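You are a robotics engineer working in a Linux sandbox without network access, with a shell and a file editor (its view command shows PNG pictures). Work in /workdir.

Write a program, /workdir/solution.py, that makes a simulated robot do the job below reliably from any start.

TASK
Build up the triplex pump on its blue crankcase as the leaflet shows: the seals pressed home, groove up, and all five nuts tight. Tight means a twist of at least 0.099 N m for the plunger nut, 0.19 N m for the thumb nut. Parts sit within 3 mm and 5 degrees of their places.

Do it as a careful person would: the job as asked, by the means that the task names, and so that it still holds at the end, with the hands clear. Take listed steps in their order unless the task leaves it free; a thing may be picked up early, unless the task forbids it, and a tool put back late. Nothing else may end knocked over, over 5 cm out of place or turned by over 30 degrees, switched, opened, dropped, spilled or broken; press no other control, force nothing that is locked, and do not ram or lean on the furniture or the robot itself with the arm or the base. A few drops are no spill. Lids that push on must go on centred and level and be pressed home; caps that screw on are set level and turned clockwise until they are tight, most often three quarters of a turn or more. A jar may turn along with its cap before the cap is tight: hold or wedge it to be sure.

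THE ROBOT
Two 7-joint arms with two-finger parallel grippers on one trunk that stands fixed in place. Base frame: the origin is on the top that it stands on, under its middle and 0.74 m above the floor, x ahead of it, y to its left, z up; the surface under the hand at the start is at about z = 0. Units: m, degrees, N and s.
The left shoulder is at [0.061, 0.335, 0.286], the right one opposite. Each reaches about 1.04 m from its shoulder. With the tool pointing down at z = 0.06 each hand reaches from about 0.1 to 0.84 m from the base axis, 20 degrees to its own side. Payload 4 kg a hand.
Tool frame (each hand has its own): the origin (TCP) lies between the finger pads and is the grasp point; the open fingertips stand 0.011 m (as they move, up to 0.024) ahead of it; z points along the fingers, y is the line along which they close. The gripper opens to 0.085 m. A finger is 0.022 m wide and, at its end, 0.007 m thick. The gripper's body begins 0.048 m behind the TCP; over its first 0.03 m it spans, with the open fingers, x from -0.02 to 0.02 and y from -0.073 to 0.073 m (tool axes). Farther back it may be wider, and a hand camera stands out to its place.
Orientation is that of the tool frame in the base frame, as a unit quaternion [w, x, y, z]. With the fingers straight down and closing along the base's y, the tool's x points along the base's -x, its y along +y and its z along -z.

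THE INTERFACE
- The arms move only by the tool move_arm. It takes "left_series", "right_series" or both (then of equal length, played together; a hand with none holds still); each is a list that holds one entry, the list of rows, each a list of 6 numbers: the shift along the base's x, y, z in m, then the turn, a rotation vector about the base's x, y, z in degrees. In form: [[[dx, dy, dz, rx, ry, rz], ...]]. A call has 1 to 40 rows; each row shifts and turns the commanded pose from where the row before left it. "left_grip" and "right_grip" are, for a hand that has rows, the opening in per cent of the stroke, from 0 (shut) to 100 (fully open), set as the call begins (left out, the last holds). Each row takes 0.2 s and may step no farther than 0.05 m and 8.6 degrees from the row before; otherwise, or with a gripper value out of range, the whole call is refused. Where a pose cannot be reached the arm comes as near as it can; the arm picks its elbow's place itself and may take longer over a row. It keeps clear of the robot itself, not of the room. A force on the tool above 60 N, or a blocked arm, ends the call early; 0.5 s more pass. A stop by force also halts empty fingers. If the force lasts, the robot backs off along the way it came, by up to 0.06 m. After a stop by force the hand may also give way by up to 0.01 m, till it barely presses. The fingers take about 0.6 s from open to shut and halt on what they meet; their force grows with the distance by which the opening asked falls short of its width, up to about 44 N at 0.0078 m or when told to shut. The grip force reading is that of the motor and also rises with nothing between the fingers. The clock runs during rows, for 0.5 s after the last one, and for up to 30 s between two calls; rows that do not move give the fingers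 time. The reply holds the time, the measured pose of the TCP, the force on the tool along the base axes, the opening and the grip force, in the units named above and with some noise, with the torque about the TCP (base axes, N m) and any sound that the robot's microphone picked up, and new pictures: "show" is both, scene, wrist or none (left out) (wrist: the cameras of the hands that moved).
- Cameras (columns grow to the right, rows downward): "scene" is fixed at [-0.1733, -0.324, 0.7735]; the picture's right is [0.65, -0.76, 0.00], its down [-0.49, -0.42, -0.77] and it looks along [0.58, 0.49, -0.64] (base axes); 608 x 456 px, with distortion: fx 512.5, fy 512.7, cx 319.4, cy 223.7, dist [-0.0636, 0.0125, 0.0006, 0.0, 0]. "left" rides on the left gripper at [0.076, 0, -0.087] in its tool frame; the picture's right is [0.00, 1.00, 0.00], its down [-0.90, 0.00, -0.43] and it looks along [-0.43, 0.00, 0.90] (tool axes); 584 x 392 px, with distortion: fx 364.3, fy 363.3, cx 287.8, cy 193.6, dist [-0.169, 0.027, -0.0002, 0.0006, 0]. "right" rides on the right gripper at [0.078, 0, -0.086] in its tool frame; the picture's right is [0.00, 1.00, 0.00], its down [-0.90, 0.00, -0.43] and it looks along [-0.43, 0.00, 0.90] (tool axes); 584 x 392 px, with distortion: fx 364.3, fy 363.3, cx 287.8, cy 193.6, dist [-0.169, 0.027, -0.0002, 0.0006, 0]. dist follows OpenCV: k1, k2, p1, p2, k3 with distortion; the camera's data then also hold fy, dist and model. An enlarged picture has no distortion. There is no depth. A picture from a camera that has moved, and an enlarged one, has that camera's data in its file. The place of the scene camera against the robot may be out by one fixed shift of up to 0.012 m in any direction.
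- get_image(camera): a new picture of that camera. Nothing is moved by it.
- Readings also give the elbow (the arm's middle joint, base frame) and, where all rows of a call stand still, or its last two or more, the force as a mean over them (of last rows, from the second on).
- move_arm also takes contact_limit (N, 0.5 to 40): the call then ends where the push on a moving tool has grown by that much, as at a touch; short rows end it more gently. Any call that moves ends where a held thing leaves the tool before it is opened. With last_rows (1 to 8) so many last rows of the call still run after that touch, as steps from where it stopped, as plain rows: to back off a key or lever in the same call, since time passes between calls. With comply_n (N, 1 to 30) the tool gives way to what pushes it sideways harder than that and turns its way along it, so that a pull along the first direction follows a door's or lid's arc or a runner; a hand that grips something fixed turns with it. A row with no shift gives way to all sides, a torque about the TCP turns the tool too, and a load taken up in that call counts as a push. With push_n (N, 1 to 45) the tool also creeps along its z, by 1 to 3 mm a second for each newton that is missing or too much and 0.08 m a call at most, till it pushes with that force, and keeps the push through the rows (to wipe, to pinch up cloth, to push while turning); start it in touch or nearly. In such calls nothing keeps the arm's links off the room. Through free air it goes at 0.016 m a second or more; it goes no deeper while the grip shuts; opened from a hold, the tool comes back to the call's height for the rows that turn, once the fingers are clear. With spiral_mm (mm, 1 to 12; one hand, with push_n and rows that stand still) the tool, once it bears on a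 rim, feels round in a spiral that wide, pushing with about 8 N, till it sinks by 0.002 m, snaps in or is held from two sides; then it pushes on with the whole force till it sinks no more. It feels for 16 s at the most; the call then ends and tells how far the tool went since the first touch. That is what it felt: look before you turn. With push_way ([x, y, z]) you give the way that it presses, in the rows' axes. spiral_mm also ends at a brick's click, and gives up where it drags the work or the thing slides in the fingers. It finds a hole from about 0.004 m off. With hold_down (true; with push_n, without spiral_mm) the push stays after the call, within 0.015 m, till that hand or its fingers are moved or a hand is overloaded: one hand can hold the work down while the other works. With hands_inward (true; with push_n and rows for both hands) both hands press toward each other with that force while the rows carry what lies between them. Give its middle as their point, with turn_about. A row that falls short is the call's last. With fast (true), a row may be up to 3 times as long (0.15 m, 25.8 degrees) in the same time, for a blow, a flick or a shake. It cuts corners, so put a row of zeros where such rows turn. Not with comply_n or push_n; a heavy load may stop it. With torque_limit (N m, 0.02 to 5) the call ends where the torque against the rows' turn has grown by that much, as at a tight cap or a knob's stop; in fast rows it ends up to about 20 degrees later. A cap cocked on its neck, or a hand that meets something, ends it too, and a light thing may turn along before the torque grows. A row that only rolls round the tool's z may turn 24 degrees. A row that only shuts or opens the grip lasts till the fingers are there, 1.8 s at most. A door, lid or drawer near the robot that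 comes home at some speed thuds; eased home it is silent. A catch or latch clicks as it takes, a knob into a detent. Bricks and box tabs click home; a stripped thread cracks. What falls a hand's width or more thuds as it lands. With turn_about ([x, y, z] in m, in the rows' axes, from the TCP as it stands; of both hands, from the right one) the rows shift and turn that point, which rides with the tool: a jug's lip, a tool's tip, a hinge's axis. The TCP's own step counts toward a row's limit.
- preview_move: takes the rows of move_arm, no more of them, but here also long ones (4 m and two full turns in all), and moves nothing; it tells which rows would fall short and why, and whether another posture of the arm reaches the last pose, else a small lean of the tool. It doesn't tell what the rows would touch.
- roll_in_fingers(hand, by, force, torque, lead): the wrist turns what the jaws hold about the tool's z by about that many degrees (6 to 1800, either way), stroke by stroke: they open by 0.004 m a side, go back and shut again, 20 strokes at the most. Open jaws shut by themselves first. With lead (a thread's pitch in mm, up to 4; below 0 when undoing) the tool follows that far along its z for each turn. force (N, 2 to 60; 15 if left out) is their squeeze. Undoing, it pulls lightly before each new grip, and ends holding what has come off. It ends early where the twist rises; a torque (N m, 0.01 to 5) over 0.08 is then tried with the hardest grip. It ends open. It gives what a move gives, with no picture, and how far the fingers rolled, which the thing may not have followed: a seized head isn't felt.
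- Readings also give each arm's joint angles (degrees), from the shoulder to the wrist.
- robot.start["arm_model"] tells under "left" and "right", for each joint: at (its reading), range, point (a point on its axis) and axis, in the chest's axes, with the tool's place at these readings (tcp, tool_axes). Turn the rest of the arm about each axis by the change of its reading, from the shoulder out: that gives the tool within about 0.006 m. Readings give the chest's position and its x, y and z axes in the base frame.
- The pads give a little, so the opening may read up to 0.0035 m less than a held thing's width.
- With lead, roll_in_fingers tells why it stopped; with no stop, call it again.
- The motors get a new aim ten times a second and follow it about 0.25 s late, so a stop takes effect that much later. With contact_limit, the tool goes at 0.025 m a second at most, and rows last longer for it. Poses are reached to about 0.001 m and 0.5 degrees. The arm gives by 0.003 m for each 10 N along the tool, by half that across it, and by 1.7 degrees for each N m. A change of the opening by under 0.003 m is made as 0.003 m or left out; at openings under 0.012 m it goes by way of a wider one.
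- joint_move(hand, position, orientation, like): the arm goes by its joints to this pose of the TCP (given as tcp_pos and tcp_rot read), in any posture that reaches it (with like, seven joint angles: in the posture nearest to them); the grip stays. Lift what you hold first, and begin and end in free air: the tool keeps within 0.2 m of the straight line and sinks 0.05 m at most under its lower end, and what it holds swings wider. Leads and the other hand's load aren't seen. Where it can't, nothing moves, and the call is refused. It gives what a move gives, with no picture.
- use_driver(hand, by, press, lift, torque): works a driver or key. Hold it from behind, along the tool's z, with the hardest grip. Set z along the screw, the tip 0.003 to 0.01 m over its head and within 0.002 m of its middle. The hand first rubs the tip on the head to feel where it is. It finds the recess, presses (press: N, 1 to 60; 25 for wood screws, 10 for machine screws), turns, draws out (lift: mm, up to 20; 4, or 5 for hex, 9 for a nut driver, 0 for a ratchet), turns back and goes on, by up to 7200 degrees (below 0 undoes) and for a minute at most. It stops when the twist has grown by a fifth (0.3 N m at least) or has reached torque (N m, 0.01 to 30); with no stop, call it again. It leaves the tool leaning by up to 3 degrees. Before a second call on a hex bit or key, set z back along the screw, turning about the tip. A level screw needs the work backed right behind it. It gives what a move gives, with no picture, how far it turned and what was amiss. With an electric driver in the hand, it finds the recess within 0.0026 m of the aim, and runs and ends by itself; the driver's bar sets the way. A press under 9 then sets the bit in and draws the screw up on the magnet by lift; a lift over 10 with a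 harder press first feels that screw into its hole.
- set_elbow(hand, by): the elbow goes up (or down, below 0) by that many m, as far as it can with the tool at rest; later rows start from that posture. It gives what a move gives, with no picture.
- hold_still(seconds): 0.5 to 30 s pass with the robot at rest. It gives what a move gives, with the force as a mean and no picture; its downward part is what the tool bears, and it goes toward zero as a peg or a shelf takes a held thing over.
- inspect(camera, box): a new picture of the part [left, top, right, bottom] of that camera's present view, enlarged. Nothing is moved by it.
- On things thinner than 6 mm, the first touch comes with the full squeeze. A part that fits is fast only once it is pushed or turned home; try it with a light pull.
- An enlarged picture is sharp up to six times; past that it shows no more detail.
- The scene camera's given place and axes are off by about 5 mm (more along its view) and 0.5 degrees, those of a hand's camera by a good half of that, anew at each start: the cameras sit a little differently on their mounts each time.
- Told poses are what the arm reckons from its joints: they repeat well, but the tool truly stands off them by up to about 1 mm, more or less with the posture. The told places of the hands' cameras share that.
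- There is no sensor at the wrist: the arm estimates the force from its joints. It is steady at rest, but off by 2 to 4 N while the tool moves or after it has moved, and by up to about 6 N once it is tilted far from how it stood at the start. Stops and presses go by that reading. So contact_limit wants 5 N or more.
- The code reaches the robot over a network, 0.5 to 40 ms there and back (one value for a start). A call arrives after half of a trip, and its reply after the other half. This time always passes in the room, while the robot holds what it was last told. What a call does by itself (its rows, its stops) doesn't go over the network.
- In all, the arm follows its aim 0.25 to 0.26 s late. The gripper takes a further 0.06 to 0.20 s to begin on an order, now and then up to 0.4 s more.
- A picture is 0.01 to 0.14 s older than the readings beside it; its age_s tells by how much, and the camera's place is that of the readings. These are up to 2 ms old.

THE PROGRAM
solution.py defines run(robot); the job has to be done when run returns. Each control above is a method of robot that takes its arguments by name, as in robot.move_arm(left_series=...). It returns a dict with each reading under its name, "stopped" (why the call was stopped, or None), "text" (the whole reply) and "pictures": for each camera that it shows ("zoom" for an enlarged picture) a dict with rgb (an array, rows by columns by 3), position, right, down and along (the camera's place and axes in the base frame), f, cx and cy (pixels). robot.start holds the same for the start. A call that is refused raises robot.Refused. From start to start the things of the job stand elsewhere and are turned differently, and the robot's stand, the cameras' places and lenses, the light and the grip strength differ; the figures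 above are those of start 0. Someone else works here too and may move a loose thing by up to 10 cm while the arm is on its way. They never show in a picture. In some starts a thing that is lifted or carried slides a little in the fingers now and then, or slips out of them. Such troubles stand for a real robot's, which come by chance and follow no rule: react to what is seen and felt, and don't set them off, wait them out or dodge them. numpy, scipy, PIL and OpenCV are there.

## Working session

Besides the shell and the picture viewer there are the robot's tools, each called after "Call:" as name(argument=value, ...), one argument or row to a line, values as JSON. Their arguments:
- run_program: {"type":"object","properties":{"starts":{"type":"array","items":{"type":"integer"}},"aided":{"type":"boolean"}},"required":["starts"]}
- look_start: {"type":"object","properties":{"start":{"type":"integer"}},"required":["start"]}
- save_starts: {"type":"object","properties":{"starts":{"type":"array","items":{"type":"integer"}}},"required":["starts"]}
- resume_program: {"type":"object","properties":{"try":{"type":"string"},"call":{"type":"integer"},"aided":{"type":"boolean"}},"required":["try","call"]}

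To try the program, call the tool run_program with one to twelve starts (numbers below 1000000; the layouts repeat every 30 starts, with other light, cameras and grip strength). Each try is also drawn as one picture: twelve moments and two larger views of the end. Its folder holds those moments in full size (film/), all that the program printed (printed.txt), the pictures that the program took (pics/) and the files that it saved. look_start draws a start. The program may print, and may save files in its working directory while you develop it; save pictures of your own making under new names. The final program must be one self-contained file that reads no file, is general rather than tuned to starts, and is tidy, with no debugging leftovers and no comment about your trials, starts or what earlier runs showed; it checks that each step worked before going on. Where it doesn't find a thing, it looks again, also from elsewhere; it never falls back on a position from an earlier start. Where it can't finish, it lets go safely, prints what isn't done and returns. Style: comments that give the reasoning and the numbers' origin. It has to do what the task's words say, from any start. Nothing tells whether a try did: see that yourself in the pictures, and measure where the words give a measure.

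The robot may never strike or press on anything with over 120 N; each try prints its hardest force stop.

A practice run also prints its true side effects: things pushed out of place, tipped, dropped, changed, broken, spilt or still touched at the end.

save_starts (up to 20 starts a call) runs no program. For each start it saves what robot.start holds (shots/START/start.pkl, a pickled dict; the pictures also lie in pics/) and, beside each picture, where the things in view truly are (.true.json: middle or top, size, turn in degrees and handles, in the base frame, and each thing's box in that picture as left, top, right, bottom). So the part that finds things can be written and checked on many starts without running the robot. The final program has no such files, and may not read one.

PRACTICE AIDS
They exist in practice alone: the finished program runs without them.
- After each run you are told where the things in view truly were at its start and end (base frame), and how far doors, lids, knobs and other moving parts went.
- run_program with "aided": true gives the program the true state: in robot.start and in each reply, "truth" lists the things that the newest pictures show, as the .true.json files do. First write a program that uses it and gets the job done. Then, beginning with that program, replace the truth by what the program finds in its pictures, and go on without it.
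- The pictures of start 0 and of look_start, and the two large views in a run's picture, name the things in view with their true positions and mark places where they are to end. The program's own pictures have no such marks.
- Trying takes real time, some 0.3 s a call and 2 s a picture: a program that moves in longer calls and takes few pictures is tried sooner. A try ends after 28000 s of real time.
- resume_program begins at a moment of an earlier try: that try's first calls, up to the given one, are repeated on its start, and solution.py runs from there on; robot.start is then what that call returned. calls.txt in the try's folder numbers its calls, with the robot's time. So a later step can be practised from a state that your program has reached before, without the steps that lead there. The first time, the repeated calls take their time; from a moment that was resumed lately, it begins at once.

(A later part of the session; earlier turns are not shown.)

Call:
run_program(
  starts=[0,9,10,11,13,14,16,22,24,25,27,28],
  aided=true,
)

```text
start 0: the program ran to its end; ended at 1717 s after 379 calls; force stops 0; side effects: none; picture: runs/020_start0/film.png
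truly, at the start (base frame, m): ceramic plunger middle [0.279, 0.363, 0.02], turned 40.0 degrees; brass ring middle [0.251, -0.075, 0.005], turned 85.0 degrees; ceramic plunger middle [0.233, 0.307, 0.02], turned -107.0 degrees; brass ring middle [0.231, 0.149, 0.005], turned 119.0 degrees; ceramic plunger middle [0.386, 0.409, 0.02], turned -109.0 degrees; brass ring middle [0.479, 0.114, 0.005], turned 120.0 degrees; pump manifold middle [0.419, -0.087, 0.028], turned 81.0 degrees; plunger nut middle [0.368, 0.367, 0.007], turned 133.0 degrees; plunger seal middle [0.304, -0.054, 0.005], turned 49.0 degrees; plunger nut middle [0.299, 0.431, 0.007], turned 80.0 degrees; plunger seal middle [0.491, 0.198, 0.005], turned -47.0 degrees; plunger nut middle [0.479, 0.311, 0.007], turned -132.0 degrees; plunger seal middle [0.343, -0.185, 0.005], turned -57.0 degrees; thumb nut middle [0.472, 0.45, 0.007], turned -107.0 degrees; leaflet middle [0.629, 0.17, 0.133], turned -90.0 degrees; push pin middle [0.347, -0.235, 0.016], turned -90.0 degrees
truly, at the end (base frame, m): brass ring middle [0.361, 0.169, 0.053], turned -16.0 degrees; brass ring middle [0.361, 0.21, 0.053], turned 90.0 degrees; brass ring middle [0.361, 0.13, 0.053], turned 72.0 degrees; pump manifold middle [0.361, 0.17, 0.086], turned 90.0 degrees; thumb nut middle [0.36, 0.092, 0.116], turned 113.0 degrees; thumb nut middle [0.36, 0.248, 0.116], turned -78.0 degrees; leaflet middle [0.629, 0.17, 0.133], turned -90.0 degrees

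start 9: the program ran to its end; ended at 2047 s after 413 calls; force stops 0; side effects: none; picture: runs/020_start9/film.png
truly, at the start (base frame, m): ceramic plunger middle [0.286, 0.365, 0.02], turned -131.0 degrees; brass ring middle [0.256, 0.178, 0.005], turned 60.0 degrees; ceramic plunger middle [0.203, 0.064, 0.02], turned 114.0 degrees; brass ring middle [0.235, -0.092, 0.005], turned 24.0 degrees; ceramic plunger middle [0.234, 0.261, 0.02], turned 65.0 degrees; brass ring middle [0.134, 0.031, 0.005], turned -104.0 degrees; pump manifold middle [0.474, 0.0, 0.028], turned 86.0 degrees; plunger nut middle [0.202, 0.374, 0.007], turned 23.0 degrees; plunger seal middle [0.389, -0.027, 0.005], turned 120.0 degrees; plunger nut middle [0.217, 0.109, 0.007], turned 8.0 degrees; plunger seal middle [0.289, 0.005, 0.005], turned -127.0 degrees; plunger nut middle [0.419, 0.472, 0.007], turned -130.0 degrees; plunger seal middle [0.368, -0.082, 0.005], turned 85.0 degrees; thumb nut middle [0.174, 0.322, 0.007], turned 28.0 degrees; thumb nut middle [0.478, 0.236, 0.007], turned -166.0 degrees; push pin middle [0.347, -0.235, 0.016], turned -90.0 degrees
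truly, at the end (base frame, m): brass ring middle [0.361, 0.209, 0.053], turned 48.0 degrees; brass ring middle [0.361, 0.13, 0.053], turned 5.0 degrees; brass ring middle [0.361, 0.17, 0.053], turned 166.0 degrees; pump manifold middle [0.36, 0.17, 0.086], turned 90.0 degrees; thumb nut middle [0.36, 0.248, 0.116], turned -97.0 degrees; thumb nut middle [0.36, 0.092, 0.116], turned 45.0 degrees; leaflet middle [0.621, 0.157, 0.133], turned -90.0 degrees

start 10: the program ran to its end; ended at 2160 s after 464 calls; force stops 0; side effects: none; picture: runs/020_start10/film.png
truly, at the start (base frame, m): ceramic plunger middle [0.259, 0.234, 0.02], turned -33.0 degrees; brass ring middle [0.476, 0.094, 0.005], turned 57.0 degrees; ceramic plunger middle [0.425, 0.412, 0.02], turned -137.0 degrees; brass ring middle [0.267, 0.312, 0.005], turned 49.0 degrees; ceramic plunger middle [0.179, 0.217, 0.02], turned -121.0 degrees; brass ring middle [0.47, 0.152, 0.005], turned -36.0 degrees; pump manifold middle [0.482, -0.12, 0.028], turned -177.0 degrees; plunger nut middle [0.19, 0.365, 0.007], turned 52.0 degrees; plunger seal middle [0.347, 0.022, 0.005], turned -13.0 degrees; plunger nut middle [0.433, 0.488, 0.007], turned -26.0 degrees; plunger seal middle [0.398, 0.052, 0.005], turned -8.0 degrees; plunger nut middle [0.238, 0.379, 0.007], turned 3.0 degrees; plunger seal middle [0.24, 0.044, 0.005], turned 154.0 degrees; thumb nut middle [0.325, 0.448, 0.007], turned 93.0 degrees; thumb nut middle [0.283, 0.378, 0.007], turned 124.0 degrees; leaflet middle [0.629, 0.22, 0.133], turned -90.0 degrees
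truly, at the end (base frame, m): brass ring middle [0.36, 0.179, 0.053], turned 16.0 degrees; brass ring middle [0.361, 0.26, 0.053], turned -60.0 degrees; brass ring middle [0.36, 0.22, 0.053], turned -97.0 degrees; pump manifold middle [0.36, 0.22, 0.086], turned 90.0 degrees; thumb nut middle [0.36, 0.298, 0.116], turned -35.0 degrees; thumb nut middle [0.36, 0.142, 0.116], turned -15.0 degrees; leaflet middle [0.629, 0.22, 0.133], turned -90.0 degrees

start 11: the program ran to its end; ended at 2128 s after 413 calls; force stops 0; side effects: none; picture: runs/020_start11/film.png
truly, at the start (base frame, m): ceramic plunger middle [0.336, 0.353, 0.02], turned 112.0 degrees; ceramic plunger middle [0.472, 0.148, 0.02], turned 75.0 degrees; brass ring middle [0.254, 0.037, 0.005], turned -61.0 degrees; ceramic plunger middle [0.436, 0.237, 0.02], turned -67.0 degrees; brass ring middle [0.196, 0.046, 0.005], turned 120.0 degrees; pump manifold middle [0.442, -0.05, 0.028], turned 82.0 degrees; plunger nut middle [0.187, 0.495, 0.007], turned -92.0 degrees; plunger seal middle [0.469, 0.082, 0.005], turned 30.0 degrees; plunger nut middle [0.185, 0.441, 0.007], turned 169.0 degrees; plunger seal middle [0.243, 0.184, 0.005], turned 30.0 degrees; plunger nut middle [0.295, 0.447, 0.007], turned 133.0 degrees; plunger seal middle [0.331, -0.011, 0.005], turned -81.0 degrees; thumb nut middle [0.48, 0.224, 0.007], turned -101.0 degrees; thumb nut middle [0.171, 0.2, 0.007], turned -155.0 degrees; leaflet middle [0.621, 0.161, 0.133], turned -89.0 degrees; push pin middle [0.347, -0.235, 0.016], turned -90.0 degrees
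truly, at the end (base frame, m): brass ring middle [0.361, 0.13, 0.053], turned 96.0 degrees; brass ring middle [0.36, 0.21, 0.053], turned -140.0 degrees; brass ring middle [0.361, 0.169, 0.053], turned 72.0 degrees; pump manifold middle [0.361, 0.17, 0.086], turned 90.0 degrees; thumb nut middle [0.36, 0.092, 0.116], turned -169.0 degrees; thumb nut middle [0.36, 0.248, 0.116], turned 157.0 degrees; leaflet middle [0.621, 0.161, 0.133], turned -89.0 degrees

start 13: the program ran to its end; ended at 2058 s after 400 calls; force stops 0; side effects: none; picture: runs/020_start13/film.png
truly, at the start (base frame, m): ceramic plunger middle [0.307, 0.43, 0.02], turned -74.0 degrees; brass ring middle [0.415, -0.073, 0.005], turned 53.0 degrees; ceramic plunger middle [0.248, 0.513, 0.02], turned 127.0 degrees; ceramic plunger middle [0.169, 0.287, 0.02], turned -39.0 degrees; brass ring middle [0.463, 0.097, 0.005], turned -82.0 degrees; pump manifold middle [0.46, 0.273, 0.028], turned 102.0 degrees; plunger nut middle [0.207, 0.087, 0.007], turned 28.0 degrees; plunger seal middle [0.49, 0.025, 0.005], turned 101.0 degrees; plunger nut middle [0.217, 0.242, 0.007], turned 174.0 degrees; plunger seal middle [0.554, -0.081, 0.005], turned -56.0 degrees; plunger nut middle [0.412, 0.515, 0.007], turned 29.0 degrees; plunger seal middle [0.276, 0.19, 0.005], turned -11.0 degrees; thumb nut middle [0.478, 0.522, 0.007], turned 73.0 degrees; thumb nut middle [0.157, 0.408, 0.007], turned -125.0 degrees; push pin middle [0.347, -0.185, 0.016], turned -90.0 degrees; leaflet middle [0.629, 0.22, 0.133], turned -90.0 degrees
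truly, at the end (base frame, m): brass ring middle [0.36, 0.259, 0.053], turned 13.0 degrees; brass ring middle [0.36, 0.22, 0.053], turned -7.0 degrees; brass ring middle [0.36, 0.179, 0.053], turned -141.0 degrees; pump manifold middle [0.361, 0.22, 0.086], turned 90.0 degrees; thumb nut middle [0.36, 0.142, 0.116], turned -54.0 degrees; thumb nut middle [0.36, 0.298, 0.116], turned 87.0 degrees; leaflet middle [0.629, 0.22, 0.133], turned -90.0 degrees

start 14: the program ran to its end; ended at 2264 s after 469 calls; force stops 0; side effects: none; picture: runs/020_start14/film.png
truly, at the start (base frame, m): ceramic plunger middle [0.305, 0.341, 0.02], turned -82.0 degrees; brass ring middle [0.471, 0.101, 0.005], turned 129.0 degrees; ceramic plunger middle [0.487, 0.219, 0.02], turned -29.0 degrees; brass ring middle [0.279, -0.102, 0.005], turned -30.0 degrees; ceramic plunger middle [0.465, 0.151, 0.02], turned -110.0 degrees; brass ring middle [0.267, 0.018, 0.005], turned -15.0 degrees; pump manifold middle [0.462, -0.069, 0.028], turned -108.0 degrees; plunger nut middle [0.436, 0.374, 0.007], turned -71.0 degrees; plunger seal middle [0.36, -0.165, 0.005], turned 116.0 degrees; plunger nut middle [0.15, 0.156, 0.007], turned 102.0 degrees; plunger seal middle [0.148, 0.019, 0.005], turned 171.0 degrees; plunger nut middle [0.285, 0.235, 0.007], turned -139.0 degrees; plunger seal middle [0.36, -0.062, 0.005], turned 134.0 degrees; thumb nut middle [0.264, 0.364, 0.007], turned -3.0 degrees; thumb nut middle [0.255, 0.281, 0.007], turned -163.0 degrees; leaflet middle [0.63, 0.206, 0.133], turned -91.0 degrees
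truly, at the end (base frame, m): brass ring middle [0.361, 0.129, 0.053], turned 69.0 degrees; brass ring middle [0.36, 0.209, 0.053], turned -60.0 degrees; brass ring middle [0.36, 0.169, 0.053], turned -5.0 degrees; pump manifold middle [0.36, 0.17, 0.086], turned -90.0 degrees; thumb nut middle [0.36, 0.092, 0.116], turned -133.0 degrees; thumb nut middle [0.36, 0.248, 0.116], turned 82.0 degrees; leaflet middle [0.63, 0.206, 0.133], turned -91.0 degrees

start 16: the program ran to its end; ended at 2274 s after 450 calls; force stops 0; side effects: none; picture: runs/020_start16/film.png
truly, at the start (base frame, m): brass ring middle [0.279, -0.415, 0.005], turned -140.0 degrees; ceramic plunger middle [0.024, -0.115, 0.02], turned 176.0 degrees; brass ring middle [0.244, -0.23, 0.005], turned -40.0 degrees; ceramic plunger middle [0.43, -0.102, 0.02], turned -86.0 degrees; brass ring middle [0.551, -0.42, 0.005], turned -139.0 degrees; pump manifold middle [0.709, -0.266, 0.028], turned -115.0 degrees; plunger nut middle [0.149, 0.029, 0.007], turned 69.0 degrees; plunger seal middle [0.488, -0.305, 0.005], turned 167.0 degrees; plunger nut middle [0.323, -0.389, 0.007], turned 127.0 degrees; plunger seal middle [0.496, -0.183, 0.005], turned -108.0 degrees; plunger nut middle [0.364, -0.063, 0.007], turned -150.0 degrees; plunger seal middle [0.413, -0.588, 0.005], turned 140.0 degrees; thumb nut middle [0.165, -0.11, 0.007], turned 19.0 degrees; thumb nut middle [0.151, -0.219, 0.007], turned -37.0 degrees; leaflet middle [0.552, -0.025, 0.133], turned -45.0 degrees; safety catch middle [0.594, -0.535, 0.01], turned -45.0 degrees
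truly, at the end (base frame, m): ceramic plunger middle [0.347, -0.191, 0.068], turned 148.0 degrees; brass ring middle [0.347, -0.19, 0.053], turned -165.0 degrees; ceramic plunger middle [0.318, -0.162, 0.068], turned 68.0 degrees; brass ring middle [0.319, -0.162, 0.053], turned -165.0 degrees; ceramic plunger middle [0.375, -0.219, 0.068], turned -134.0 degrees; brass ring middle [0.375, -0.219, 0.053], turned -175.0 degrees; pump manifold middle [0.347, -0.191, 0.086], turned -45.0 degrees; plunger nut middle [0.375, -0.219, 0.094], turned 42.0 degrees; plunger seal middle [0.318, -0.163, 0.062], turned -161.0 degrees; thumb nut middle [0.402, -0.246, 0.116], turned -113.0 degrees; thumb nut middle [0.291, -0.136, 0.116], turned 133.0 degrees; leaflet middle [0.552, -0.025, 0.133], turned -45.0 degrees

start 22: the program ran to its end; ended at 884 s after 222 calls; force stops 0; side effects: none; picture: runs/020_start22/film.png
truly, at the start (base frame, m): ceramic plunger middle [0.228, 0.01, 0.02], turned 35.0 degrees; brass ring middle [0.319, -0.253, 0.005], turned 91.0 degrees; ceramic plunger middle [0.43, -0.046, 0.02], turned -119.0 degrees; brass ring middle [0.454, -0.443, 0.005], turned -158.0 degrees; ceramic plunger middle [0.108, -0.217, 0.02], turned 2.0 degrees; brass ring middle [0.617, -0.217, 0.005], turned -167.0 degrees; pump manifold middle [0.593, -0.407, 0.028], turned 119.0 degrees; plunger nut middle [0.35, -0.296, 0.007], turned 105.0 degrees; plunger seal middle [0.242, -0.267, 0.005], turned -107.0 degrees; plunger nut middle [0.436, -0.104, 0.007], turned 139.0 degrees; plunger seal middle [0.321, -0.37, 0.005], turned 145.0 degrees; plunger nut middle [0.264, -0.21, 0.007], turned -10.0 degrees; plunger seal middle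 [0.435, -0.358, 0.005], turned 32.0 degrees; thumb nut middle [0.207, -0.165, 0.007], turned 99.0 degrees; thumb nut middle [0.504, -0.13, 0.007], turned -160.0 degrees; leaflet middle [0.607, -0.001, 0.133], turned -45.0 degrees
truly, at the end (base frame, m): ceramic plunger middle [0.445, -0.219, 0.068], turned -69.0 degrees; brass ring middle [0.319, -0.253, 0.005], turned 91.0 degrees; ceramic plunger middle [0.417, -0.191, 0.068], turned 144.0 degrees; brass ring middle [0.454, -0.443, 0.005], turned -158.0 degrees; ceramic plunger middle [0.389, -0.162, 0.068], turned -114.0 degrees; brass ring middle [0.617, -0.217, 0.005], turned -167.0 degrees; pump manifold middle [0.593, -0.407, 0.028], turned 119.0 degrees; plunger nut middle [0.445, -0.219, 0.094], turned 76.0 degrees; plunger seal middle [0.242, -0.267, 0.005], turned -107.0 degrees; plunger nut middle [0.436, -0.104, 0.007], turned 139.0 degrees; plunger seal middle [0.321, -0.37, 0.005], turned 145.0 degrees; plunger nut middle [0.417, -0.191, 0.094], turned -125.0 degrees; plunger seal middle [0.435, -0.358, 0.005], turned 32.0 degrees; thumb nut middle [0.207, -0.165, 0.007], turned 99.0 degrees; thumb nut middle [0.504, -0.13, 0.007], turned -160.0 degrees

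start 24: the program ran to its end; ended at 1694 s after 367 calls; force stops 0; side effects: none; picture: runs/020_start24/film.png
truly, at the start (base frame, m): ceramic plunger middle [0.248, -0.083, 0.02], turned -153.0 degrees; brass ring middle [0.377, -0.396, 0.005], turned 151.0 degrees; ceramic plunger middle [0.365, -0.317, 0.02], turned 111.0 degrees; brass ring middle [0.296, -0.328, 0.005], turned 4.0 degrees; ceramic plunger middle [0.45, -0.124, 0.02], turned 118.0 degrees; brass ring middle [0.61, -0.393, 0.005], turned 30.0 degrees; pump manifold middle [0.578, -0.22, 0.028], turned -60.0 degrees; plunger nut middle [0.34, 0.081, 0.007], turned 47.0 degrees; plunger seal middle [0.242, -0.167, 0.005], turned -93.0 degrees; plunger nut middle [0.346, -0.264, 0.007], turned -41.0 degrees; plunger seal middle [0.563, -0.431, 0.005], turned -142.0 degrees; plunger nut middle [0.234, 0.05, 0.007], turned 178.0 degrees; plunger seal middle [0.495, -0.404, 0.005], turned 130.0 degrees; thumb nut middle [0.39, 0.008, 0.007], turned 115.0 degrees; thumb nut middle [0.296, -0.005, 0.007], turned -6.0 degrees; leaflet middle [0.602, 0.004, 0.133], turned -45.0 degrees
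truly, at the end (base frame, m): brass ring middle [0.446, -0.219, 0.053], turned 118.0 degrees; brass ring middle [0.39, -0.163, 0.053], turned -39.0 degrees; ceramic plunger middle [0.389, -0.162, 0.068], turned 31.0 degrees; brass ring middle [0.417, -0.191, 0.053], turned -15.0 degrees; pump manifold middle [0.417, -0.191, 0.086], turned -45.0 degrees; thumb nut middle [0.362, -0.136, 0.116], turned -48.0 degrees; thumb nut middle [0.472, -0.246, 0.116], turned -123.0 degrees; leaflet middle [0.602, 0.004, 0.133], turned -45.0 degrees

start 25: the program ran to its end; ended at 2225 s after 415 calls; force stops 0; side effects: none; picture: runs/020_start25/film.png
truly, at the start (base frame, m): ceramic plunger middle [0.357, 0.03, 0.02], turned -70.0 degrees; brass ring middle [0.5, -0.417, 0.005], turned 164.0 degrees; ceramic plunger middle [0.101, -0.167, 0.02], turned 34.0 degrees; brass ring middle [0.486, -0.1, 0.005], turned 0.0 degrees; ceramic plunger middle [0.097, 0.162, 0.02], turned 120.0 degrees; brass ring middle [0.243, -0.382, 0.005], turned 19.0 degrees; pump manifold middle [0.523, -0.282, 0.028], turned -38.0 degrees; plunger nut middle [0.246, 0.094, 0.007], turned 174.0 degrees; plunger seal middle [0.216, -0.204, 0.005], turned -51.0 degrees; plunger nut middle [0.143, 0.138, 0.007], turned 137.0 degrees; plunger seal middle [0.459, -0.347, 0.005], turned -28.0 degrees; plunger nut middle [0.22, -0.274, 0.007], turned 17.0 degrees; plunger seal middle [0.316, -0.227, 0.005], turned 58.0 degrees; thumb nut middle [0.102, 0.045, 0.007], turned -8.0 degrees; thumb nut middle [0.171, -0.007, 0.007], turned -18.0 degrees; leaflet middle [0.55, 0.034, 0.133], turned -44.0 degrees
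truly, at the end (base frame, m): ceramic plunger middle [0.375, -0.148, 0.068], turned 153.0 degrees; brass ring middle [0.376, -0.148, 0.053], turned 129.0 degrees; brass ring middle [0.347, -0.12, 0.053], turned 65.0 degrees; pump manifold middle [0.347, -0.12, 0.086], turned -45.0 degrees; plunger seal middle [0.375, -0.148, 0.062], turned -101.0 degrees; plunger seal middle [0.347, -0.12, 0.062], turned 148.0 degrees; thumb nut middle [0.291, -0.065, 0.116], turned -119.0 degrees; thumb nut middle [0.402, -0.175, 0.116], turned -170.0 degrees; leaflet middle [0.55, 0.034, 0.133], turned -44.0 degrees

start 27: the program ran to its end; ended at 2396 s after 498 calls; force stops 0; side effects: none; picture: runs/020_start27/film.png
truly, at the start (base frame, m): ceramic plunger middle [0.554, -0.28, 0.02], turned -100.0 degrees; brass ring middle [0.312, -0.236, 0.005], turned 159.0 degrees; ceramic plunger middle [0.276, -0.265, 0.02], turned 135.0 degrees; brass ring middle [0.503, -0.353, 0.005], turned 170.0 degrees; ceramic plunger middle [0.182, 0.027, 0.02], turned -60.0 degrees; brass ring middle [0.625, -0.44, 0.005], turned -48.0 degrees; pump manifold middle [0.672, -0.329, 0.028], turned -14.0 degrees; plunger nut middle [0.224, -0.19, 0.007], turned 70.0 degrees; plunger seal middle [0.29, -0.36, 0.005], turned 59.0 degrees; plunger nut middle [0.456, -0.387, 0.007], turned 55.0 degrees; plunger seal middle [0.325, -0.397, 0.005], turned -137.0 degrees; plunger nut middle [0.161, -0.115, 0.007], turned 12.0 degrees; plunger seal middle [0.394, -0.316, 0.005], turned -172.0 degrees; thumb nut middle [0.243, -0.127, 0.007], turned -122.0 degrees; thumb nut middle [0.141, -0.315, 0.007], turned -66.0 degrees; leaflet middle [0.607, -0.001, 0.133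], turned -45.0 degrees
truly, at the end (base frame, m): brass ring middle [0.39, -0.162, 0.053], turned 123.0 degrees; brass ring middle [0.446, -0.22, 0.053], turned 166.0 degrees; brass ring middle [0.418, -0.192, 0.053], turned -83.0 degrees; pump manifold middle [0.418, -0.19, 0.086], turned -45.0 degrees; thumb nut middle [0.472, -0.246, 0.116], turned 153.0 degrees; thumb nut middle [0.362, -0.136, 0.116], turned -170.0 degrees; leaflet middle [0.607, -0.001, 0.133], turned -45.0 degrees

start 28: the program ran to its end; ended at 1948 s after 381 calls; force stops 0; side effects: none; picture: runs/020_start28/film.png
truly, at the start (base frame, m): ceramic plunger middle [0.187, -0.003, 0.02], turned -37.0 degrees; brass ring middle [0.473, -0.516, 0.005], turned 177.0 degrees; ceramic plunger middle [0.181, -0.155, 0.02], turned -180.0 degrees; brass ring middle [0.644, -0.302, 0.005], turned 120.0 degrees; ceramic plunger middle [0.44, -0.022, 0.02], turned -27.0 degrees; brass ring middle [0.536, -0.156, 0.005], turned -113.0 degrees; pump manifold middle [0.708, -0.359, 0.028], turned 48.0 degrees; plunger nut middle [0.477, -0.112, 0.007], turned -114.0 degrees; plunger seal middle [0.516, -0.343, 0.005], turned -176.0 degrees; plunger nut middle [0.409, -0.355, 0.007], turned -144.0 degrees; plunger seal middle [0.333, -0.305, 0.005], turned 125.0 degrees; plunger nut middle [0.151, -0.256, 0.007], turned -6.0 degrees; plunger seal middle [0.572, -0.326, 0.005], turned 146.0 degrees; thumb nut middle [0.563, -0.214, 0.007], turned 81.0 degrees; thumb nut middle [0.24, -0.05, 0.007], turned -19.0 degrees; leaflet middle [0.607, -0.001, 0.133], turned -45.0 degrees
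truly, at the end (base frame, m): brass ring middle [0.446, -0.219, 0.053], turned 151.0 degrees; brass ring middle [0.418, -0.191, 0.053], turned 106.0 degrees; ceramic plunger middle [0.417, -0.19, 0.068], turned -74.0 degrees; brass ring middle [0.39, -0.162, 0.053], turned 132.0 degrees; pump manifold middle [0.418, -0.191, 0.086], turned -45.0 degrees; plunger nut middle [0.417, -0.191, 0.094], turned 141.0 degrees; plunger seal middle [0.417, -0.191, 0.062], turned 140.0 degrees; plunger nut middle [0.446, -0.219, 0.094], turned 156.0 degrees; plunger seal middle [0.389, -0.163, 0.062], turned 81.0 degrees; plunger seal middle [0.446, -0.219, 0.062], turned 101.0 degrees; thumb nut middle [0.362, -0.136, 0.116], turned -10.0 degrees; thumb nut middle [0.472, -0.246, 0.116], turned -141.0 degrees; leaflet middle [0.607, -0.001, 0.133], turned -45.0 degrees
```

```bash
cd /workdir; python3 dev/sum.py '020_*' 2>&1 | cut -c1-260
```

```text
== 020_start0 left The pump is built. real 1819 from 13:02:48
  off seat: {}
  seen 1.5 1.8 1.4 1.6 1.4 0.6 0.8 1.1 0.2 2.3 1.9 1.6 0.6 2.2 1.7
  low 0.9 0.7 0.7 0.5 -1.4 1.0 0.7 1.4 1.0 0.1 -0.2 0.3 1.2 1.6 1.4 -0.1 0.2 -1.0 0.1 -0.6 | press 24snap 24snap 24snap
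  roll |... 11r0.18 2r0.18|... 41r0.18 2r0.18|... 2r0.18 2r0.18|... 11r0.30 1r0.30|... 41r0.30 1r0.30
  picks 20 relays 5 unwinds 5 elbows 0 strays 0 slid
== 020_start10 left The pump is built. real 2264 from 13:02:15
  off seat: {}
  seen 1.5 1.4 1.6 0.9 1.5 1.3 1.2 1.5 0.4 1.4 1.5 1.6 1.0 1.6 1.6
  low 0.5 0.4 0.3 0.7 -0.4 0.5 -0.4 0.8 -0.0 -0.4 -0.5 -0.1 0.8 1.2 1.1 -0.8 0.3 -0.6 -1.0 -2.0 | press 24None 36None tipssnap 24snap 24None 36None tipssnap
  roll |... 42r0.18 240 240 125r0.15 141r0.14|... 240 2r0.18 240 240 0r0.13|... 17r0.18 240 30r0.18|... 21r0.30 88r0.30 240 2r0.30|... 11r0.30 1r0.30
  picks 25 relays 8 unwinds 5 elbows 2 strays 0 slid
   127 TROUBLE the fingers did not close on the plunger nut
   358 TROUBLE the part slipped from the fingers
   {'heard: thud'}
== 020_start11 left The pump is built. real 2240 from 13:02:10
  off seat: {}
  seen 1.9 1.6 1.5 1.9 1.7 1.2 0.5 1.1 0.6 2.0 1.9 1.5 0.3 2.2 1.2
  low 1.1 1.3 0.8 1.7 1.2 1.4 0.9 1.1 0.7 0.7 0.3 0.6 1.5 1.5 1.7 -0.1 0.5 -0.3 -0.3 -2.5 | press 24None 36None tipssnap 24None 36None tipssnap 24None 36None tipssnap
  roll |... 240 240 17r0.15 22r0.15|... 240 12r0.18 240 207r0.15 171r0.13|... 240 164r0.18 102r0.16 240 2r0.13|... 31r0.30 207r0.30 0r0.30|... 1r0.30 77r0.30 57r0.30
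  picks 20 relays 5 unwinds 4 elbows 1 strays 0 slid
== 020_start13 left The pump is built. real 2188 from 13:02:13
  off seat: {}
  seen 1.7 1.6 1.6 1.6 1.5 1.3 1.3 1.3 1.0 1.8 1.7 1.6 0.7 1.9 1.8
  low 0.5 0.5 0.9 1.1 0.6 1.1 -9.5 1.3 0.3 -0.3 0.5 -0.1 1.5 1.3 1.4 -0.4 -0.1 -6.6 0.2 -1.3 | press 24snap 24snap 24snap
  roll |... 240 45r0.18 240 2r0.15|... 240 240 240 2r0.13 32r0.13|... 240 240 2r0.15 227r0.15 2r0.13|... 2r0.30 1r0.30|... 95r0.30 50r0.30 171r0.30
  picks 19 relays 4 unwinds 9 elbows 2 strays 0 slid
== 020_start14 left The pump is built. real 2530 from 13:02:14
  off seat: {}
  seen 1.6 1.9 1.5 1.4 1.4 -1.5(-0.23) -1.3(-0.29) -0.9(-0.16) 1.7 0.7 1.7 1.8 1.6 1.4 1.6 1.6 1.6 1.8
  low 0.9 0.7 0.7 1.0 0.6 1.5 1.0 1.1 -0.4 0.0 0.4 0.6 1.2 1.5 2.8 3.8 2.9 -0.5 -1.8 0.2 -1.1 | press 24None 36None tipssnap 24None 36None tipssnap 24None 36None tipssnap
  roll |... 182r0.18 240 240 1r0.14|... 2r0.18 240 240 106r0.15 2r0.14|... 181r0.18 240 22r0.16|... 12r0.30 121r0.30 207r0.30|... 11r0.30 151r0.30 240 240 2r0.28
  picks 21 relays 5 unwinds 12 elbows 2 strays 1 slid seal [-[-0.1841 -0.2199 -4.4094] 0.2
   117 TROUBLE the fingers did not close on the plunger nut
   170 TROUBLE no plunger nut is found where it can be gripped
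   176 TROUBLE no plunger nut is found where it can be gripped
   182 TROUBLE no plunger nut is found where it can be gripped
== 020_start16 right The pump is built. real 2613 from 13:01:49
  off seat: {}
  seen 0.3 0.5 0.9 0.3 0.8 1.0 0.4 -0.2 0.2 0.7 0.7 0.9 -0.6 0.9 1.0
  low 0.8 1.5 1.0 1.7 0.7 1.2 0.5 2.1 1.6 0.1 0.8 0.9 1.7 2.0 1.7 0.2 0.2 -1.1 1.0 -0.7 | press 24None 36None tipssnap 24None 36None tipssnap 24None 36None tipssnap
  roll |... 240 240 240 127r0.13 1r0.12|... 30r0.18 240 85r0.17 150r0.17|... 240 240 17r0.15 2r0.15|... 11r0.30 240 118r0.30 59r0.30|... 161r0.30 230r0.30 112r0.30
  picks 21 relays 6 unwinds 15 elbows 0 strays 0 slid
   67    REFUSED joint_move it found no way there; nothing moved
== 020_start22 right Stopped: no plunger nut is found where it can be gripped. Not fitted: plunger nut, brass ring, brass ring, brass ring, seal, seal, seal, manifold, thumb nut, thumb nut. real 910 from 13:02:49
  off seat: {5: None, 6: None, 7: None, 8: None, 9: None, 10: None, 11: None, 12: None, 13: None, 14: None}
  seen 1.4 1.6 0.8 1.3 1.0 -2.4(-0.12) -2.3(-0.19) -1.7(-0.21) -2.3(-0.23) -2.2(-0.20)
  low 0.6 1.2 0.8 0.7 -0.4 1.5 0.2 | press
  roll |... 12r0.18 2r0.18|... 11r0.18 142r0.18 240 172r0.16
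  picks 7 relays 2 unwinds 3 elbows 1 strays 1 slid
   150 TROUBLE no plunger nut is found where it can be gripped
   159 TROUBLE no plunger nut is found where it can be gripped
   165 TROUBLE no plunger nut is found where it can be gripped
   171 TROUBLE no plunger nut is found where it can be gripped
   177 TROUBLE no plunger nut is found where it can be gripped
   183 TROUBLE no plunger nut is found where it can be gripped
   187 TROUBLE no plunger nut is found where it can be gripped
   191 TROUBLE no plunger nut is found where it can be gripped
   195 TROUBLE no plunger nut is found where it can be gripped
   199 TROUBLE no plunger nut is found where it can be gripped
   203 TROUBLE no plunger nut is found where it can be gripped
   207 TROUBLE no plunger nut is found where it can be gripped
== 020_start24 right The pump is built. real 1918 from 13:01:48
  off seat: {}
  seen 0.3 1.2 0.4 0.5 0.4 -1.7(-0.22) 0.6 -0.6 0.7 -0.4 0.8 0.7 0.6 -0.6 0.4 0.9
  low 0.3 0.6 0.9 1.1 0.6 1.2 -0.0 1.1 0.8 -0.4 0.4 0.4 1.2 1.5 1.0 -0.5 -0.2 -2.0 0.2 -0.3 | press 24snap 24snap 24snap
  roll |... 23r0.18 2r0.18|... 2r0.18 2r0.18|... 12r0.18 2r0.18|... 22r0.30 2r0.30|... 11r0.30 2r0.30
  picks 19 relays 3 unwinds 3 elbows 1 strays 0 slid plunger[0.9313 1.6544 6.2883] -0.0
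   127 TROUBLE the fingers did not close on the plunger nut
== 020_start25 right The pump is built. real 2596 from 13:01:46
  off seat: {}
  seen 1.7 1.6 1.1 1.7 2.0 1.6 0.6 1.6 0.9 1.9 1.9 1.5 0.3 2.4 1.5
  low 0.7 0.9 0.7 0.8 0.2 1.2 0.5 0.9 0.0 0.5 0.2 0.4 1.6 1.2 1.8 0.1 0.9 0.2 0.8 -0.4 | press 24None 36None tipssnap 24None 36None tipssnap 24None 36None tipssnap
  roll |... 240 240 2r0.15 207r0.15 171r0.13|... 240 1r0.18 240 240 2r0.13|... 139r0.18 240 240 58r0.14 240 31r0.11|... 11r0.30 240 2r0.30|... 22r0.30 240 1r0.30
  picks 20 relays 5 unwinds 4 elbows 0 strays 0 slid
== 020_start27 right The pump is built. real 2666 from 13:02:46
  off seat: {}
  seen 1.4 0.7 1.4 1.2 1.4 2.7(0.13) 1.0 1.1 1.5 -0.2 1.3 1.2 1.2 0.0 1.8 1.3
  low 0.1 0.6 0.6 0.8 -0.1 1.4 0.3 0.6 -4.2 1.2 -0.2 0.3 0.5 0.5 1.5 1.7 1.0 -0.1 0.2 -1.0 0.8 -17.7 | press 24None 36None tipssnap 24None 36None tipssnap 24None 36None tipssnap
  roll |... 240 240 2r0.15 240 2r0.13|... 160r0.18 240 240 56r0.14 2r0.13| 0?|... 55r0.18 240 199r0.17 21r0.15|... 11r0.30 240 72r0.30 240 167r0.29|... 11r0.30 240 58r0.30 31r0.30
  picks 24 relays 8 unwinds 10 elbows 3 strays 0 slid
   186 TROUBLE the plunger nut does not get tight
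== 020_start28 right The pump is built. real 2098 from 13:02:52
  off seat: {}
  seen 0.4 0.6 1.0 0.9 1.1 0.9 0.5 -0.1 0.1 0.8 1.0 1.0 -0.4 1.3 1.4
  low 0.9 0.8 1.0 1.5 -9.4 1.0 0.4 1.2 0.7 0.4 0.1 0.4 1.7 1.7 1.4 0.3 0.9 -0.1 0.3 -0.3 | press 24snap 24snap 24snap
  roll |... 39r0.18 111r0.18 240 2r0.16|... 89r0.18 58r0.18 240 240 2r0.14|... 11r0.18 182r0.18 240 2r0.16|... 11r0.30 30r0.30|... 2r0.30 1r0.30
  picks 19 relays 3 unwinds 4 elbows 1 strays 0 slid
   254 TROUBLE the fingers did not close on the seal
== 020_start9 left The pump is built. real 2259 from 13:01:47
  off seat: {}
  seen 1.2 1.3 1.2 1.8 1.6 1.6 0.7 0.6 1.0 1.8 1.8 1.3 0.8 1.9 1.3
  low 1.3 1.0 1.2 1.2 0.3 1.4 1.0 0.9 0.4 0.4 0.7 0.3 1.5 1.6 1.3 0.4 0.5 -0.3 0.4 -1.2 | press 24snap 24None 36None tipssnap 24None 36None tipssnap
  roll |... 240 240 2r0.15 22r0.15|... 181r0.18 168r0.18 240 2r0.14|... 240 179r0.18 22r0.16|... 21r0.30 140r0.30 154r0.30|... 11r0.30 1r0.30
  picks 21 relays 6 unwinds 5 elbows 0 strays 0 slid
```

```bash
cd /workdir && cat dev/t30.py; python3 dev/t30.py '020_start25' 9 2>&1 | cut -c1-240 | head -60
```

```text
from data import *
for name in sys.argv[1].split(','):
    r=Run(name);side=r.side;n0=0;print(name)
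    for i,(n,a,o) in enumerate(r.log):
        if n=='roll_in_fingers':
            p=np.array(o[side+'_tcp_pos']);T=[t for t in o.get('truth',[]) if 'nut' in t['name'] and np.hypot(*(np.array(t['centre'])-p)[:2])<.005]
            print(i,f"z{p[2]*1000:.1f} by{a['by']} T{a['torque']} F{a['force']} -> {o['fingers rolled']:.0f}/{o['strokes']} j3 {o[side+'_joint angles'][2]:.0f}",[(t['centre'][2],t['yaw']) for t in T],(o['stopped'] or '')[:50]);n0+=1
            if n0>int(sys.argv[2]):break
020_start25
103 z120.0 by720 T0.18 F30 -> 720/6 j3 27 [(0.099, 8.0)] 
105 z117.1 by720 T0.18 F30 -> 720/6 j3 26 [(0.097, 4.0)] 
107 z115.7 by720 T0.18 F30 -> 720/6 j3 26 [(0.094, 4.0)] 
109 z115.7 by240 T0.18 F30 -> 240/5 j3 36 [(0.094, -1.0)] 
111 z117.0 by240 T0.1776666666666667 F30 -> 240/4 j3 62 [(0.094, -3.0)] 
113 z116.0 by240 T0.15433333333333335 F30 -> 2/2 j3 63 [(0.094, -3.0)] the twist at the wrist rose to the torque asked fo
115 z116.7 by240 T0.1541388888888889 F30 -> 207/4 j3 19 [(0.094, -5.0)] the twist at the wrist rose to the torque asked fo
117 z116.3 by240 T0.1340138888888889 F30 -> 171/4 j3 18 [(0.094, -6.0)] the twist at the wrist rose to the torque asked fo
136 z120.8 by720 T0.18 F30 -> 720/6 j3 33 [(0.099, 60.0)] 
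138 z117.3 by720 T0.18 F30 -> 720/6 j3 32 [(0.097, 60.0)] 
```

```bash
cd /workdir && sed -n 140,175p runs/020_start22/debug.txt | cut -c1-200; echo; sed -n 165,192p runs/020_start14/debug.txt | cut -c1-200
```

```text
   #149 move_ r1 t686.0 p[ 0.4169 -0.1904  0.1156] F[ 1.3  1.  -0.7] Tz0.08 w0.0248 q[ 46  28  34 115 -23  43 -72] 
   #150 roll_ r t730.1 p[ 0.417  -0.1908  0.1168] F[-0.6  1.5 -0.5] Tz-0.15 w0.0248 q[ 39  26  25 115 -17  42 -54] the twist at the wrist rose to the torque asked for fingers rolled: 142.0 strokes: 6
   #151 move_ r1 t730.8 p[ 0.4158 -0.191   0.1159] F[-0.3  1.1 -0.7] Tz-0.14 w0.0248 q[ 40  26  25 115 -17  42 -55] 
   #152 roll_ r t753.6 p[ 0.4167 -0.1905  0.1157] F[ 0.4 -0.9  1. ] Tz-0.02 w0.0248 q[  48   28   36  116  -24   43 -107]  fingers rolled: 240.0 strokes: 3
   #153 move_ r1 t754.4 p[ 0.4166 -0.1912  0.1157] F[ 0.7 -1.1  0.2] Tz0.01 w0.0248 q[  47   28   36  115  -24   44 -107] 
   #154 roll_ r t791.7 p[ 0.4169 -0.1909  0.116 ] F[-0.5  0.3  0. ] Tz0.06 w0.0248 q[  53   30   45  116  -30   46 -104] the twist at the wrist rose to the torque asked for fingers rolled: 172.0 strok
screwed -1.969444444444444
   #155 move_ r2 t792.6 p[ 0.4169 -0.1917  0.1656] F[ 0.9  1.3 -0.7] Tz0.04 w0.0316 q[  57   25   49  112  -24   53 -110] 
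   #156 move_ r25 t798.5 p[ 0.4494 -0.1574  0.1911] F[-0.4 -1.8  1.3] Tz0.1 w0.0852 q[33 36  9 82  2 82 19] 
seen plunger nut 0.0 [ 0.5069 -0.4895  1.0272] 88 0.78
TROUBLE no plunger nut is found where it can be gripped
   #159 move_ r1 t800.4 p[ 0.4494 -0.1575  0.1911] F[-0.4 -1.8  1.2] Tz0.1 w0.0324 q[33 36  9 82  2 82 19] 
   #160 move_ r1 t801.1 p[ 0.4494 -0.1575  0.1911] F[-0.5 -2.   1.3] Tz0.09 w0.0324 q[33 36  9 82  2 82 19] 
   #161 move_ r6 t803.5 p[ 0.4212 -0.13    0.1911] F[-0.4  0.   1.9] Tz0.2 w0.0848 q[37 35  8 84  1 81 15] 
seen plunger nut 0.04 [ 0.4378 -0.4255 -2.4012] -13 -0.12
   #164 move_ r14 t807.0 p[ 0.4498 -0.2128  0.3097] F[ 1.5  0.6 -1.2] Tz0.11 w0.0848 q[-17  14 -15  98 -28  72 102] 
   #166 move_ r10 t809.8 p[ 0.4448 -0.1447  0.1397] F[ 1.  -1.6  1.1] Tz-0.06 w0.0848 q[ -9  34 -20 107 -26  48 116] 
stray [ 0.434  -0.1042  0.    ] 0.8792072534561157
identify plunger nut 0/-0:94/106~0 90/45:15/92~0 180/-0:18/155~34 90/-73:-5/79~0
TROUBLE no plunger nut is found where it can be gripped
   #170 move_ r1 t812.3 p[ 0.4449 -0.1448  0.1397] F[ 0.9 -1.6  1. ] Tz-0.07 w0.032 q[ -9  34 -20 107 -26  48 116] 
   #171 move_ r2 t813.2 p[ 0.4447 -0.1449  0.1851] F[ 1.1 -0.3 -0.2] Tz0.13 w0.0324 q[-10  29 -20 104 -25  55 112] 
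   #172 move_ r15 t817.4 p[ 0.4212 -0.1295  0.191 ] F[ 1.4 -0.7  0.1] Tz-0.01 w0.0848 q[44 35 20 84 -5 81 21] 
seen plunger nut 0.04 [ 0.6859 -0.6569 -2.3063] -20 -0.19
   #175 move_ r14 t821.0 p[ 0.4447 -0.1996  0.3097] F[-0.1 -0.2  0.4] Tz-0.02 w0.0848 q[ -4  13   0  99 -31  73 104] 
TROUBLE no plunger nut is found where it can be gripped
   #177 move_ r1 t822.9 p[ 0.4447 -0.1996  0.3096] F[-0.2 -0.1  0.4] Tz-0.02 w0.032 q[ -4  13   0  99 -31  73 104] 
   #178 move_ r1 t823.6 p[ 0.4447 -0.1996  0.3096] F[-0.1 -0.1  0.4] Tz-0.02 w0.032 q[ -4  13   0  99 -31  73 104] 
   #179 move_ r14 t827.4 p[ 0.4204 -0.1301  0.1906] F[-0.2 -0.3  0.4] Tz0.19 w0.0852 q[44 35 19 84 -4 81 20] 
seen plunger nut 0.04 [ 0.5044 -0.4841 -1.7278] -22 -0.21
   #182 move_ r14 t831.1 p[ 0.4446 -0.2552  0.3099] F[-0.7 -0.3 -0.1] Tz-0.15 w0.0852 q[-11  14   1  98 -30  77 111] 
TROUBLE no plunger nut is found where it can be gripped
   #184 move_ r1 t833.1 p[ 0.4446 -0.2551  0.3097] F[-0.6 -0.4  0. ] Tz-0.14 w0.0324 q[-11  14   1  98 -30  77 111] 
   #185 move_ r1 t833.8 p[ 0.4446 -0.2551  0.3098] F[-0.7 -0.4 -0.2] Tz-0.15 w0.0324 q[-11  14   1  98 -30  77 111] 
   #186 move_ r14 t837.6 p[ 0.4211 -0.1296  0.1909] F[-0.7 -0.1  1.6] Tz0.22 w0.0848 q[43 35 18 84 -4 81 20] 
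seen plunger nut 0.04 [ 0.2445 -0.2341 -2.3068] -25 -0.23

   #175 roll_ l t891.2 p[0.3604 0.1708 0.1163] F[0.7 0.7 1.3] Tz-0.17 w0.0249 q[  0  26 -37 121  25  40  63] the twist at the wrist rose to the torque asked for fingers rolled: 2.0 strokes: 2
screwed -2.0388888888888883
   #176 move_ l2 t892.2 p[0.3598 0.1706 0.165 ] F[ 1.8  2.5 -0.2] Tz-0.12 w0.0319 q[ -5  21 -42 117  18  48  68] 
   #177 move_ l20 t897.3 p[0.4071 0.1702 0.1906] F[1.1 1.1 0.3] Tz0.0 w0.0851 q[ 12  32 -12  91  -2  77 -22] 
seen plunger nut 0.0 [-0.0001  0.003   1.4496] 93 0.83
TROUBLE no plunger nut is found where it can be gripped
   #180 move_ l1 t899.1 p[0.4071 0.1702 0.1906] F[1.  1.1 0.4] Tz-0.02 w0.0316 q[ 12  32 -12  91  -2  77 -22] 
   #181 move_ l1 t899.8 p[0.4071 0.1702 0.1906] F[1.2 1.  0.3] Tz-0.02 w0.0316 q[ 12  32 -12  91  -2  77 -22] 
   #182 move_ l6 t902.1 p[0.4066 0.2093 0.1906] F[2.6 0.9 1.4] Tz0.08 w0.0851 q[  8  30 -11  93  -1  76 -18] 
seen plunger nut 0.04 [-0.0015  0.1574 -1.5158] -25 -0.23
   #185 move_ l14 t905.8 p[0.3686 0.1307 0.3097] F[3.  1.6 1. ] Tz-0.05 w0.0851 q[  58   11    2  102   30   76 -112] 
TROUBLE no plunger nut is found where it can be gripped
   #187 move_ l1 t907.7 p[0.3685 0.1307 0.3096] F[3.1 1.6 1.1] Tz-0.04 w0.0325 q[  58   11    2  102   30   76 -112] 
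   #188 move_ l1 t908.4 p[0.3685 0.1307 0.3096] F[3.  1.5 1. ] Tz-0.05 w0.0325 q[  58   11    2  102   30   76 -112] 
   #189 move_ l14 t912.3 p[0.4059 0.2102 0.1913] F[0.7 0.3 1.9] Tz-0.01 w0.0851 q[  6  30 -13  94   0  76 -19] 
seen plunger nut 0.04 [-0.0077  0.544  -1.2771] -31 -0.29
   #192 move_ l14 t916.0 p[0.3302 0.0921 0.3101] F[4.  1.4 1.7] Tz0.08 w0.0851 q[  67   12    3  100   28   80 -118] 
TROUBLE no plunger nut is found where it can be gripped
   #194 move_ l1 t917.9 p[0.3299 0.092  0.3098] F[3.3 1.2 1.7] Tz0.14 w0.0316 q[  68   12    3  100   28   80 -118] 
   #195 move_ l1 t918.7 p[0.3299 0.092  0.3099] F[3.2 1.3 1.6] Tz0.13 w0.0316 q[  68   12    3  100   28   80 -118] 
   #196 move_ l14 t922.6 p[0.4067 0.21   0.1911] F[1.9 0.2 2.6] Tz0.02 w0.0851 q[  7  30 -12  94   0  76 -18] 
seen plunger nut 0.04 [ 0.0018 -0.1236 -0.8721] -17 -0.16
   #199 move_ l14 t926.4 p[0.2913 0.0529 0.3103] F[1.7 3.  0.1] Tz0.03 w0.0851 q[  83   15   14   96   24   83 -120] 
   #201 move_ l15 t930.7 p[0.3954 0.151  0.3597] F[ 0.3 -0.3  1.1] Tz0.11 w0.0851 q[36  9 10 87 -2 84  2] 
   #202 joint l t931.9 p[0.3955 0.1513 0.3599] F[0.3 0.7 1.4] Tz0.0 w0.0851 q[30  9  3 87 -1 84  1] 
   #203 move_ l1 t932.6 p[0.3954 0.1512 0.36  ] F[0.3 0.7 1.5] Tz0.02 w0.0851 q[30  9  3 87 -1 84  1] 
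   #204 move_ l1 t933.3 p[0.3954 0.1512 0.3599] F[0.2 0.7 1.4] Tz-0.01 w0.0851 q[30  9  3 87 -1 84  1] 
   #205 joint l t936.9 p[0.4415 0.1553 0.9861] F[ 0.1  0.  -1.4] Tz-0.22 w0.0851 q[ 26 -15   1  62   1  28   0] 
```

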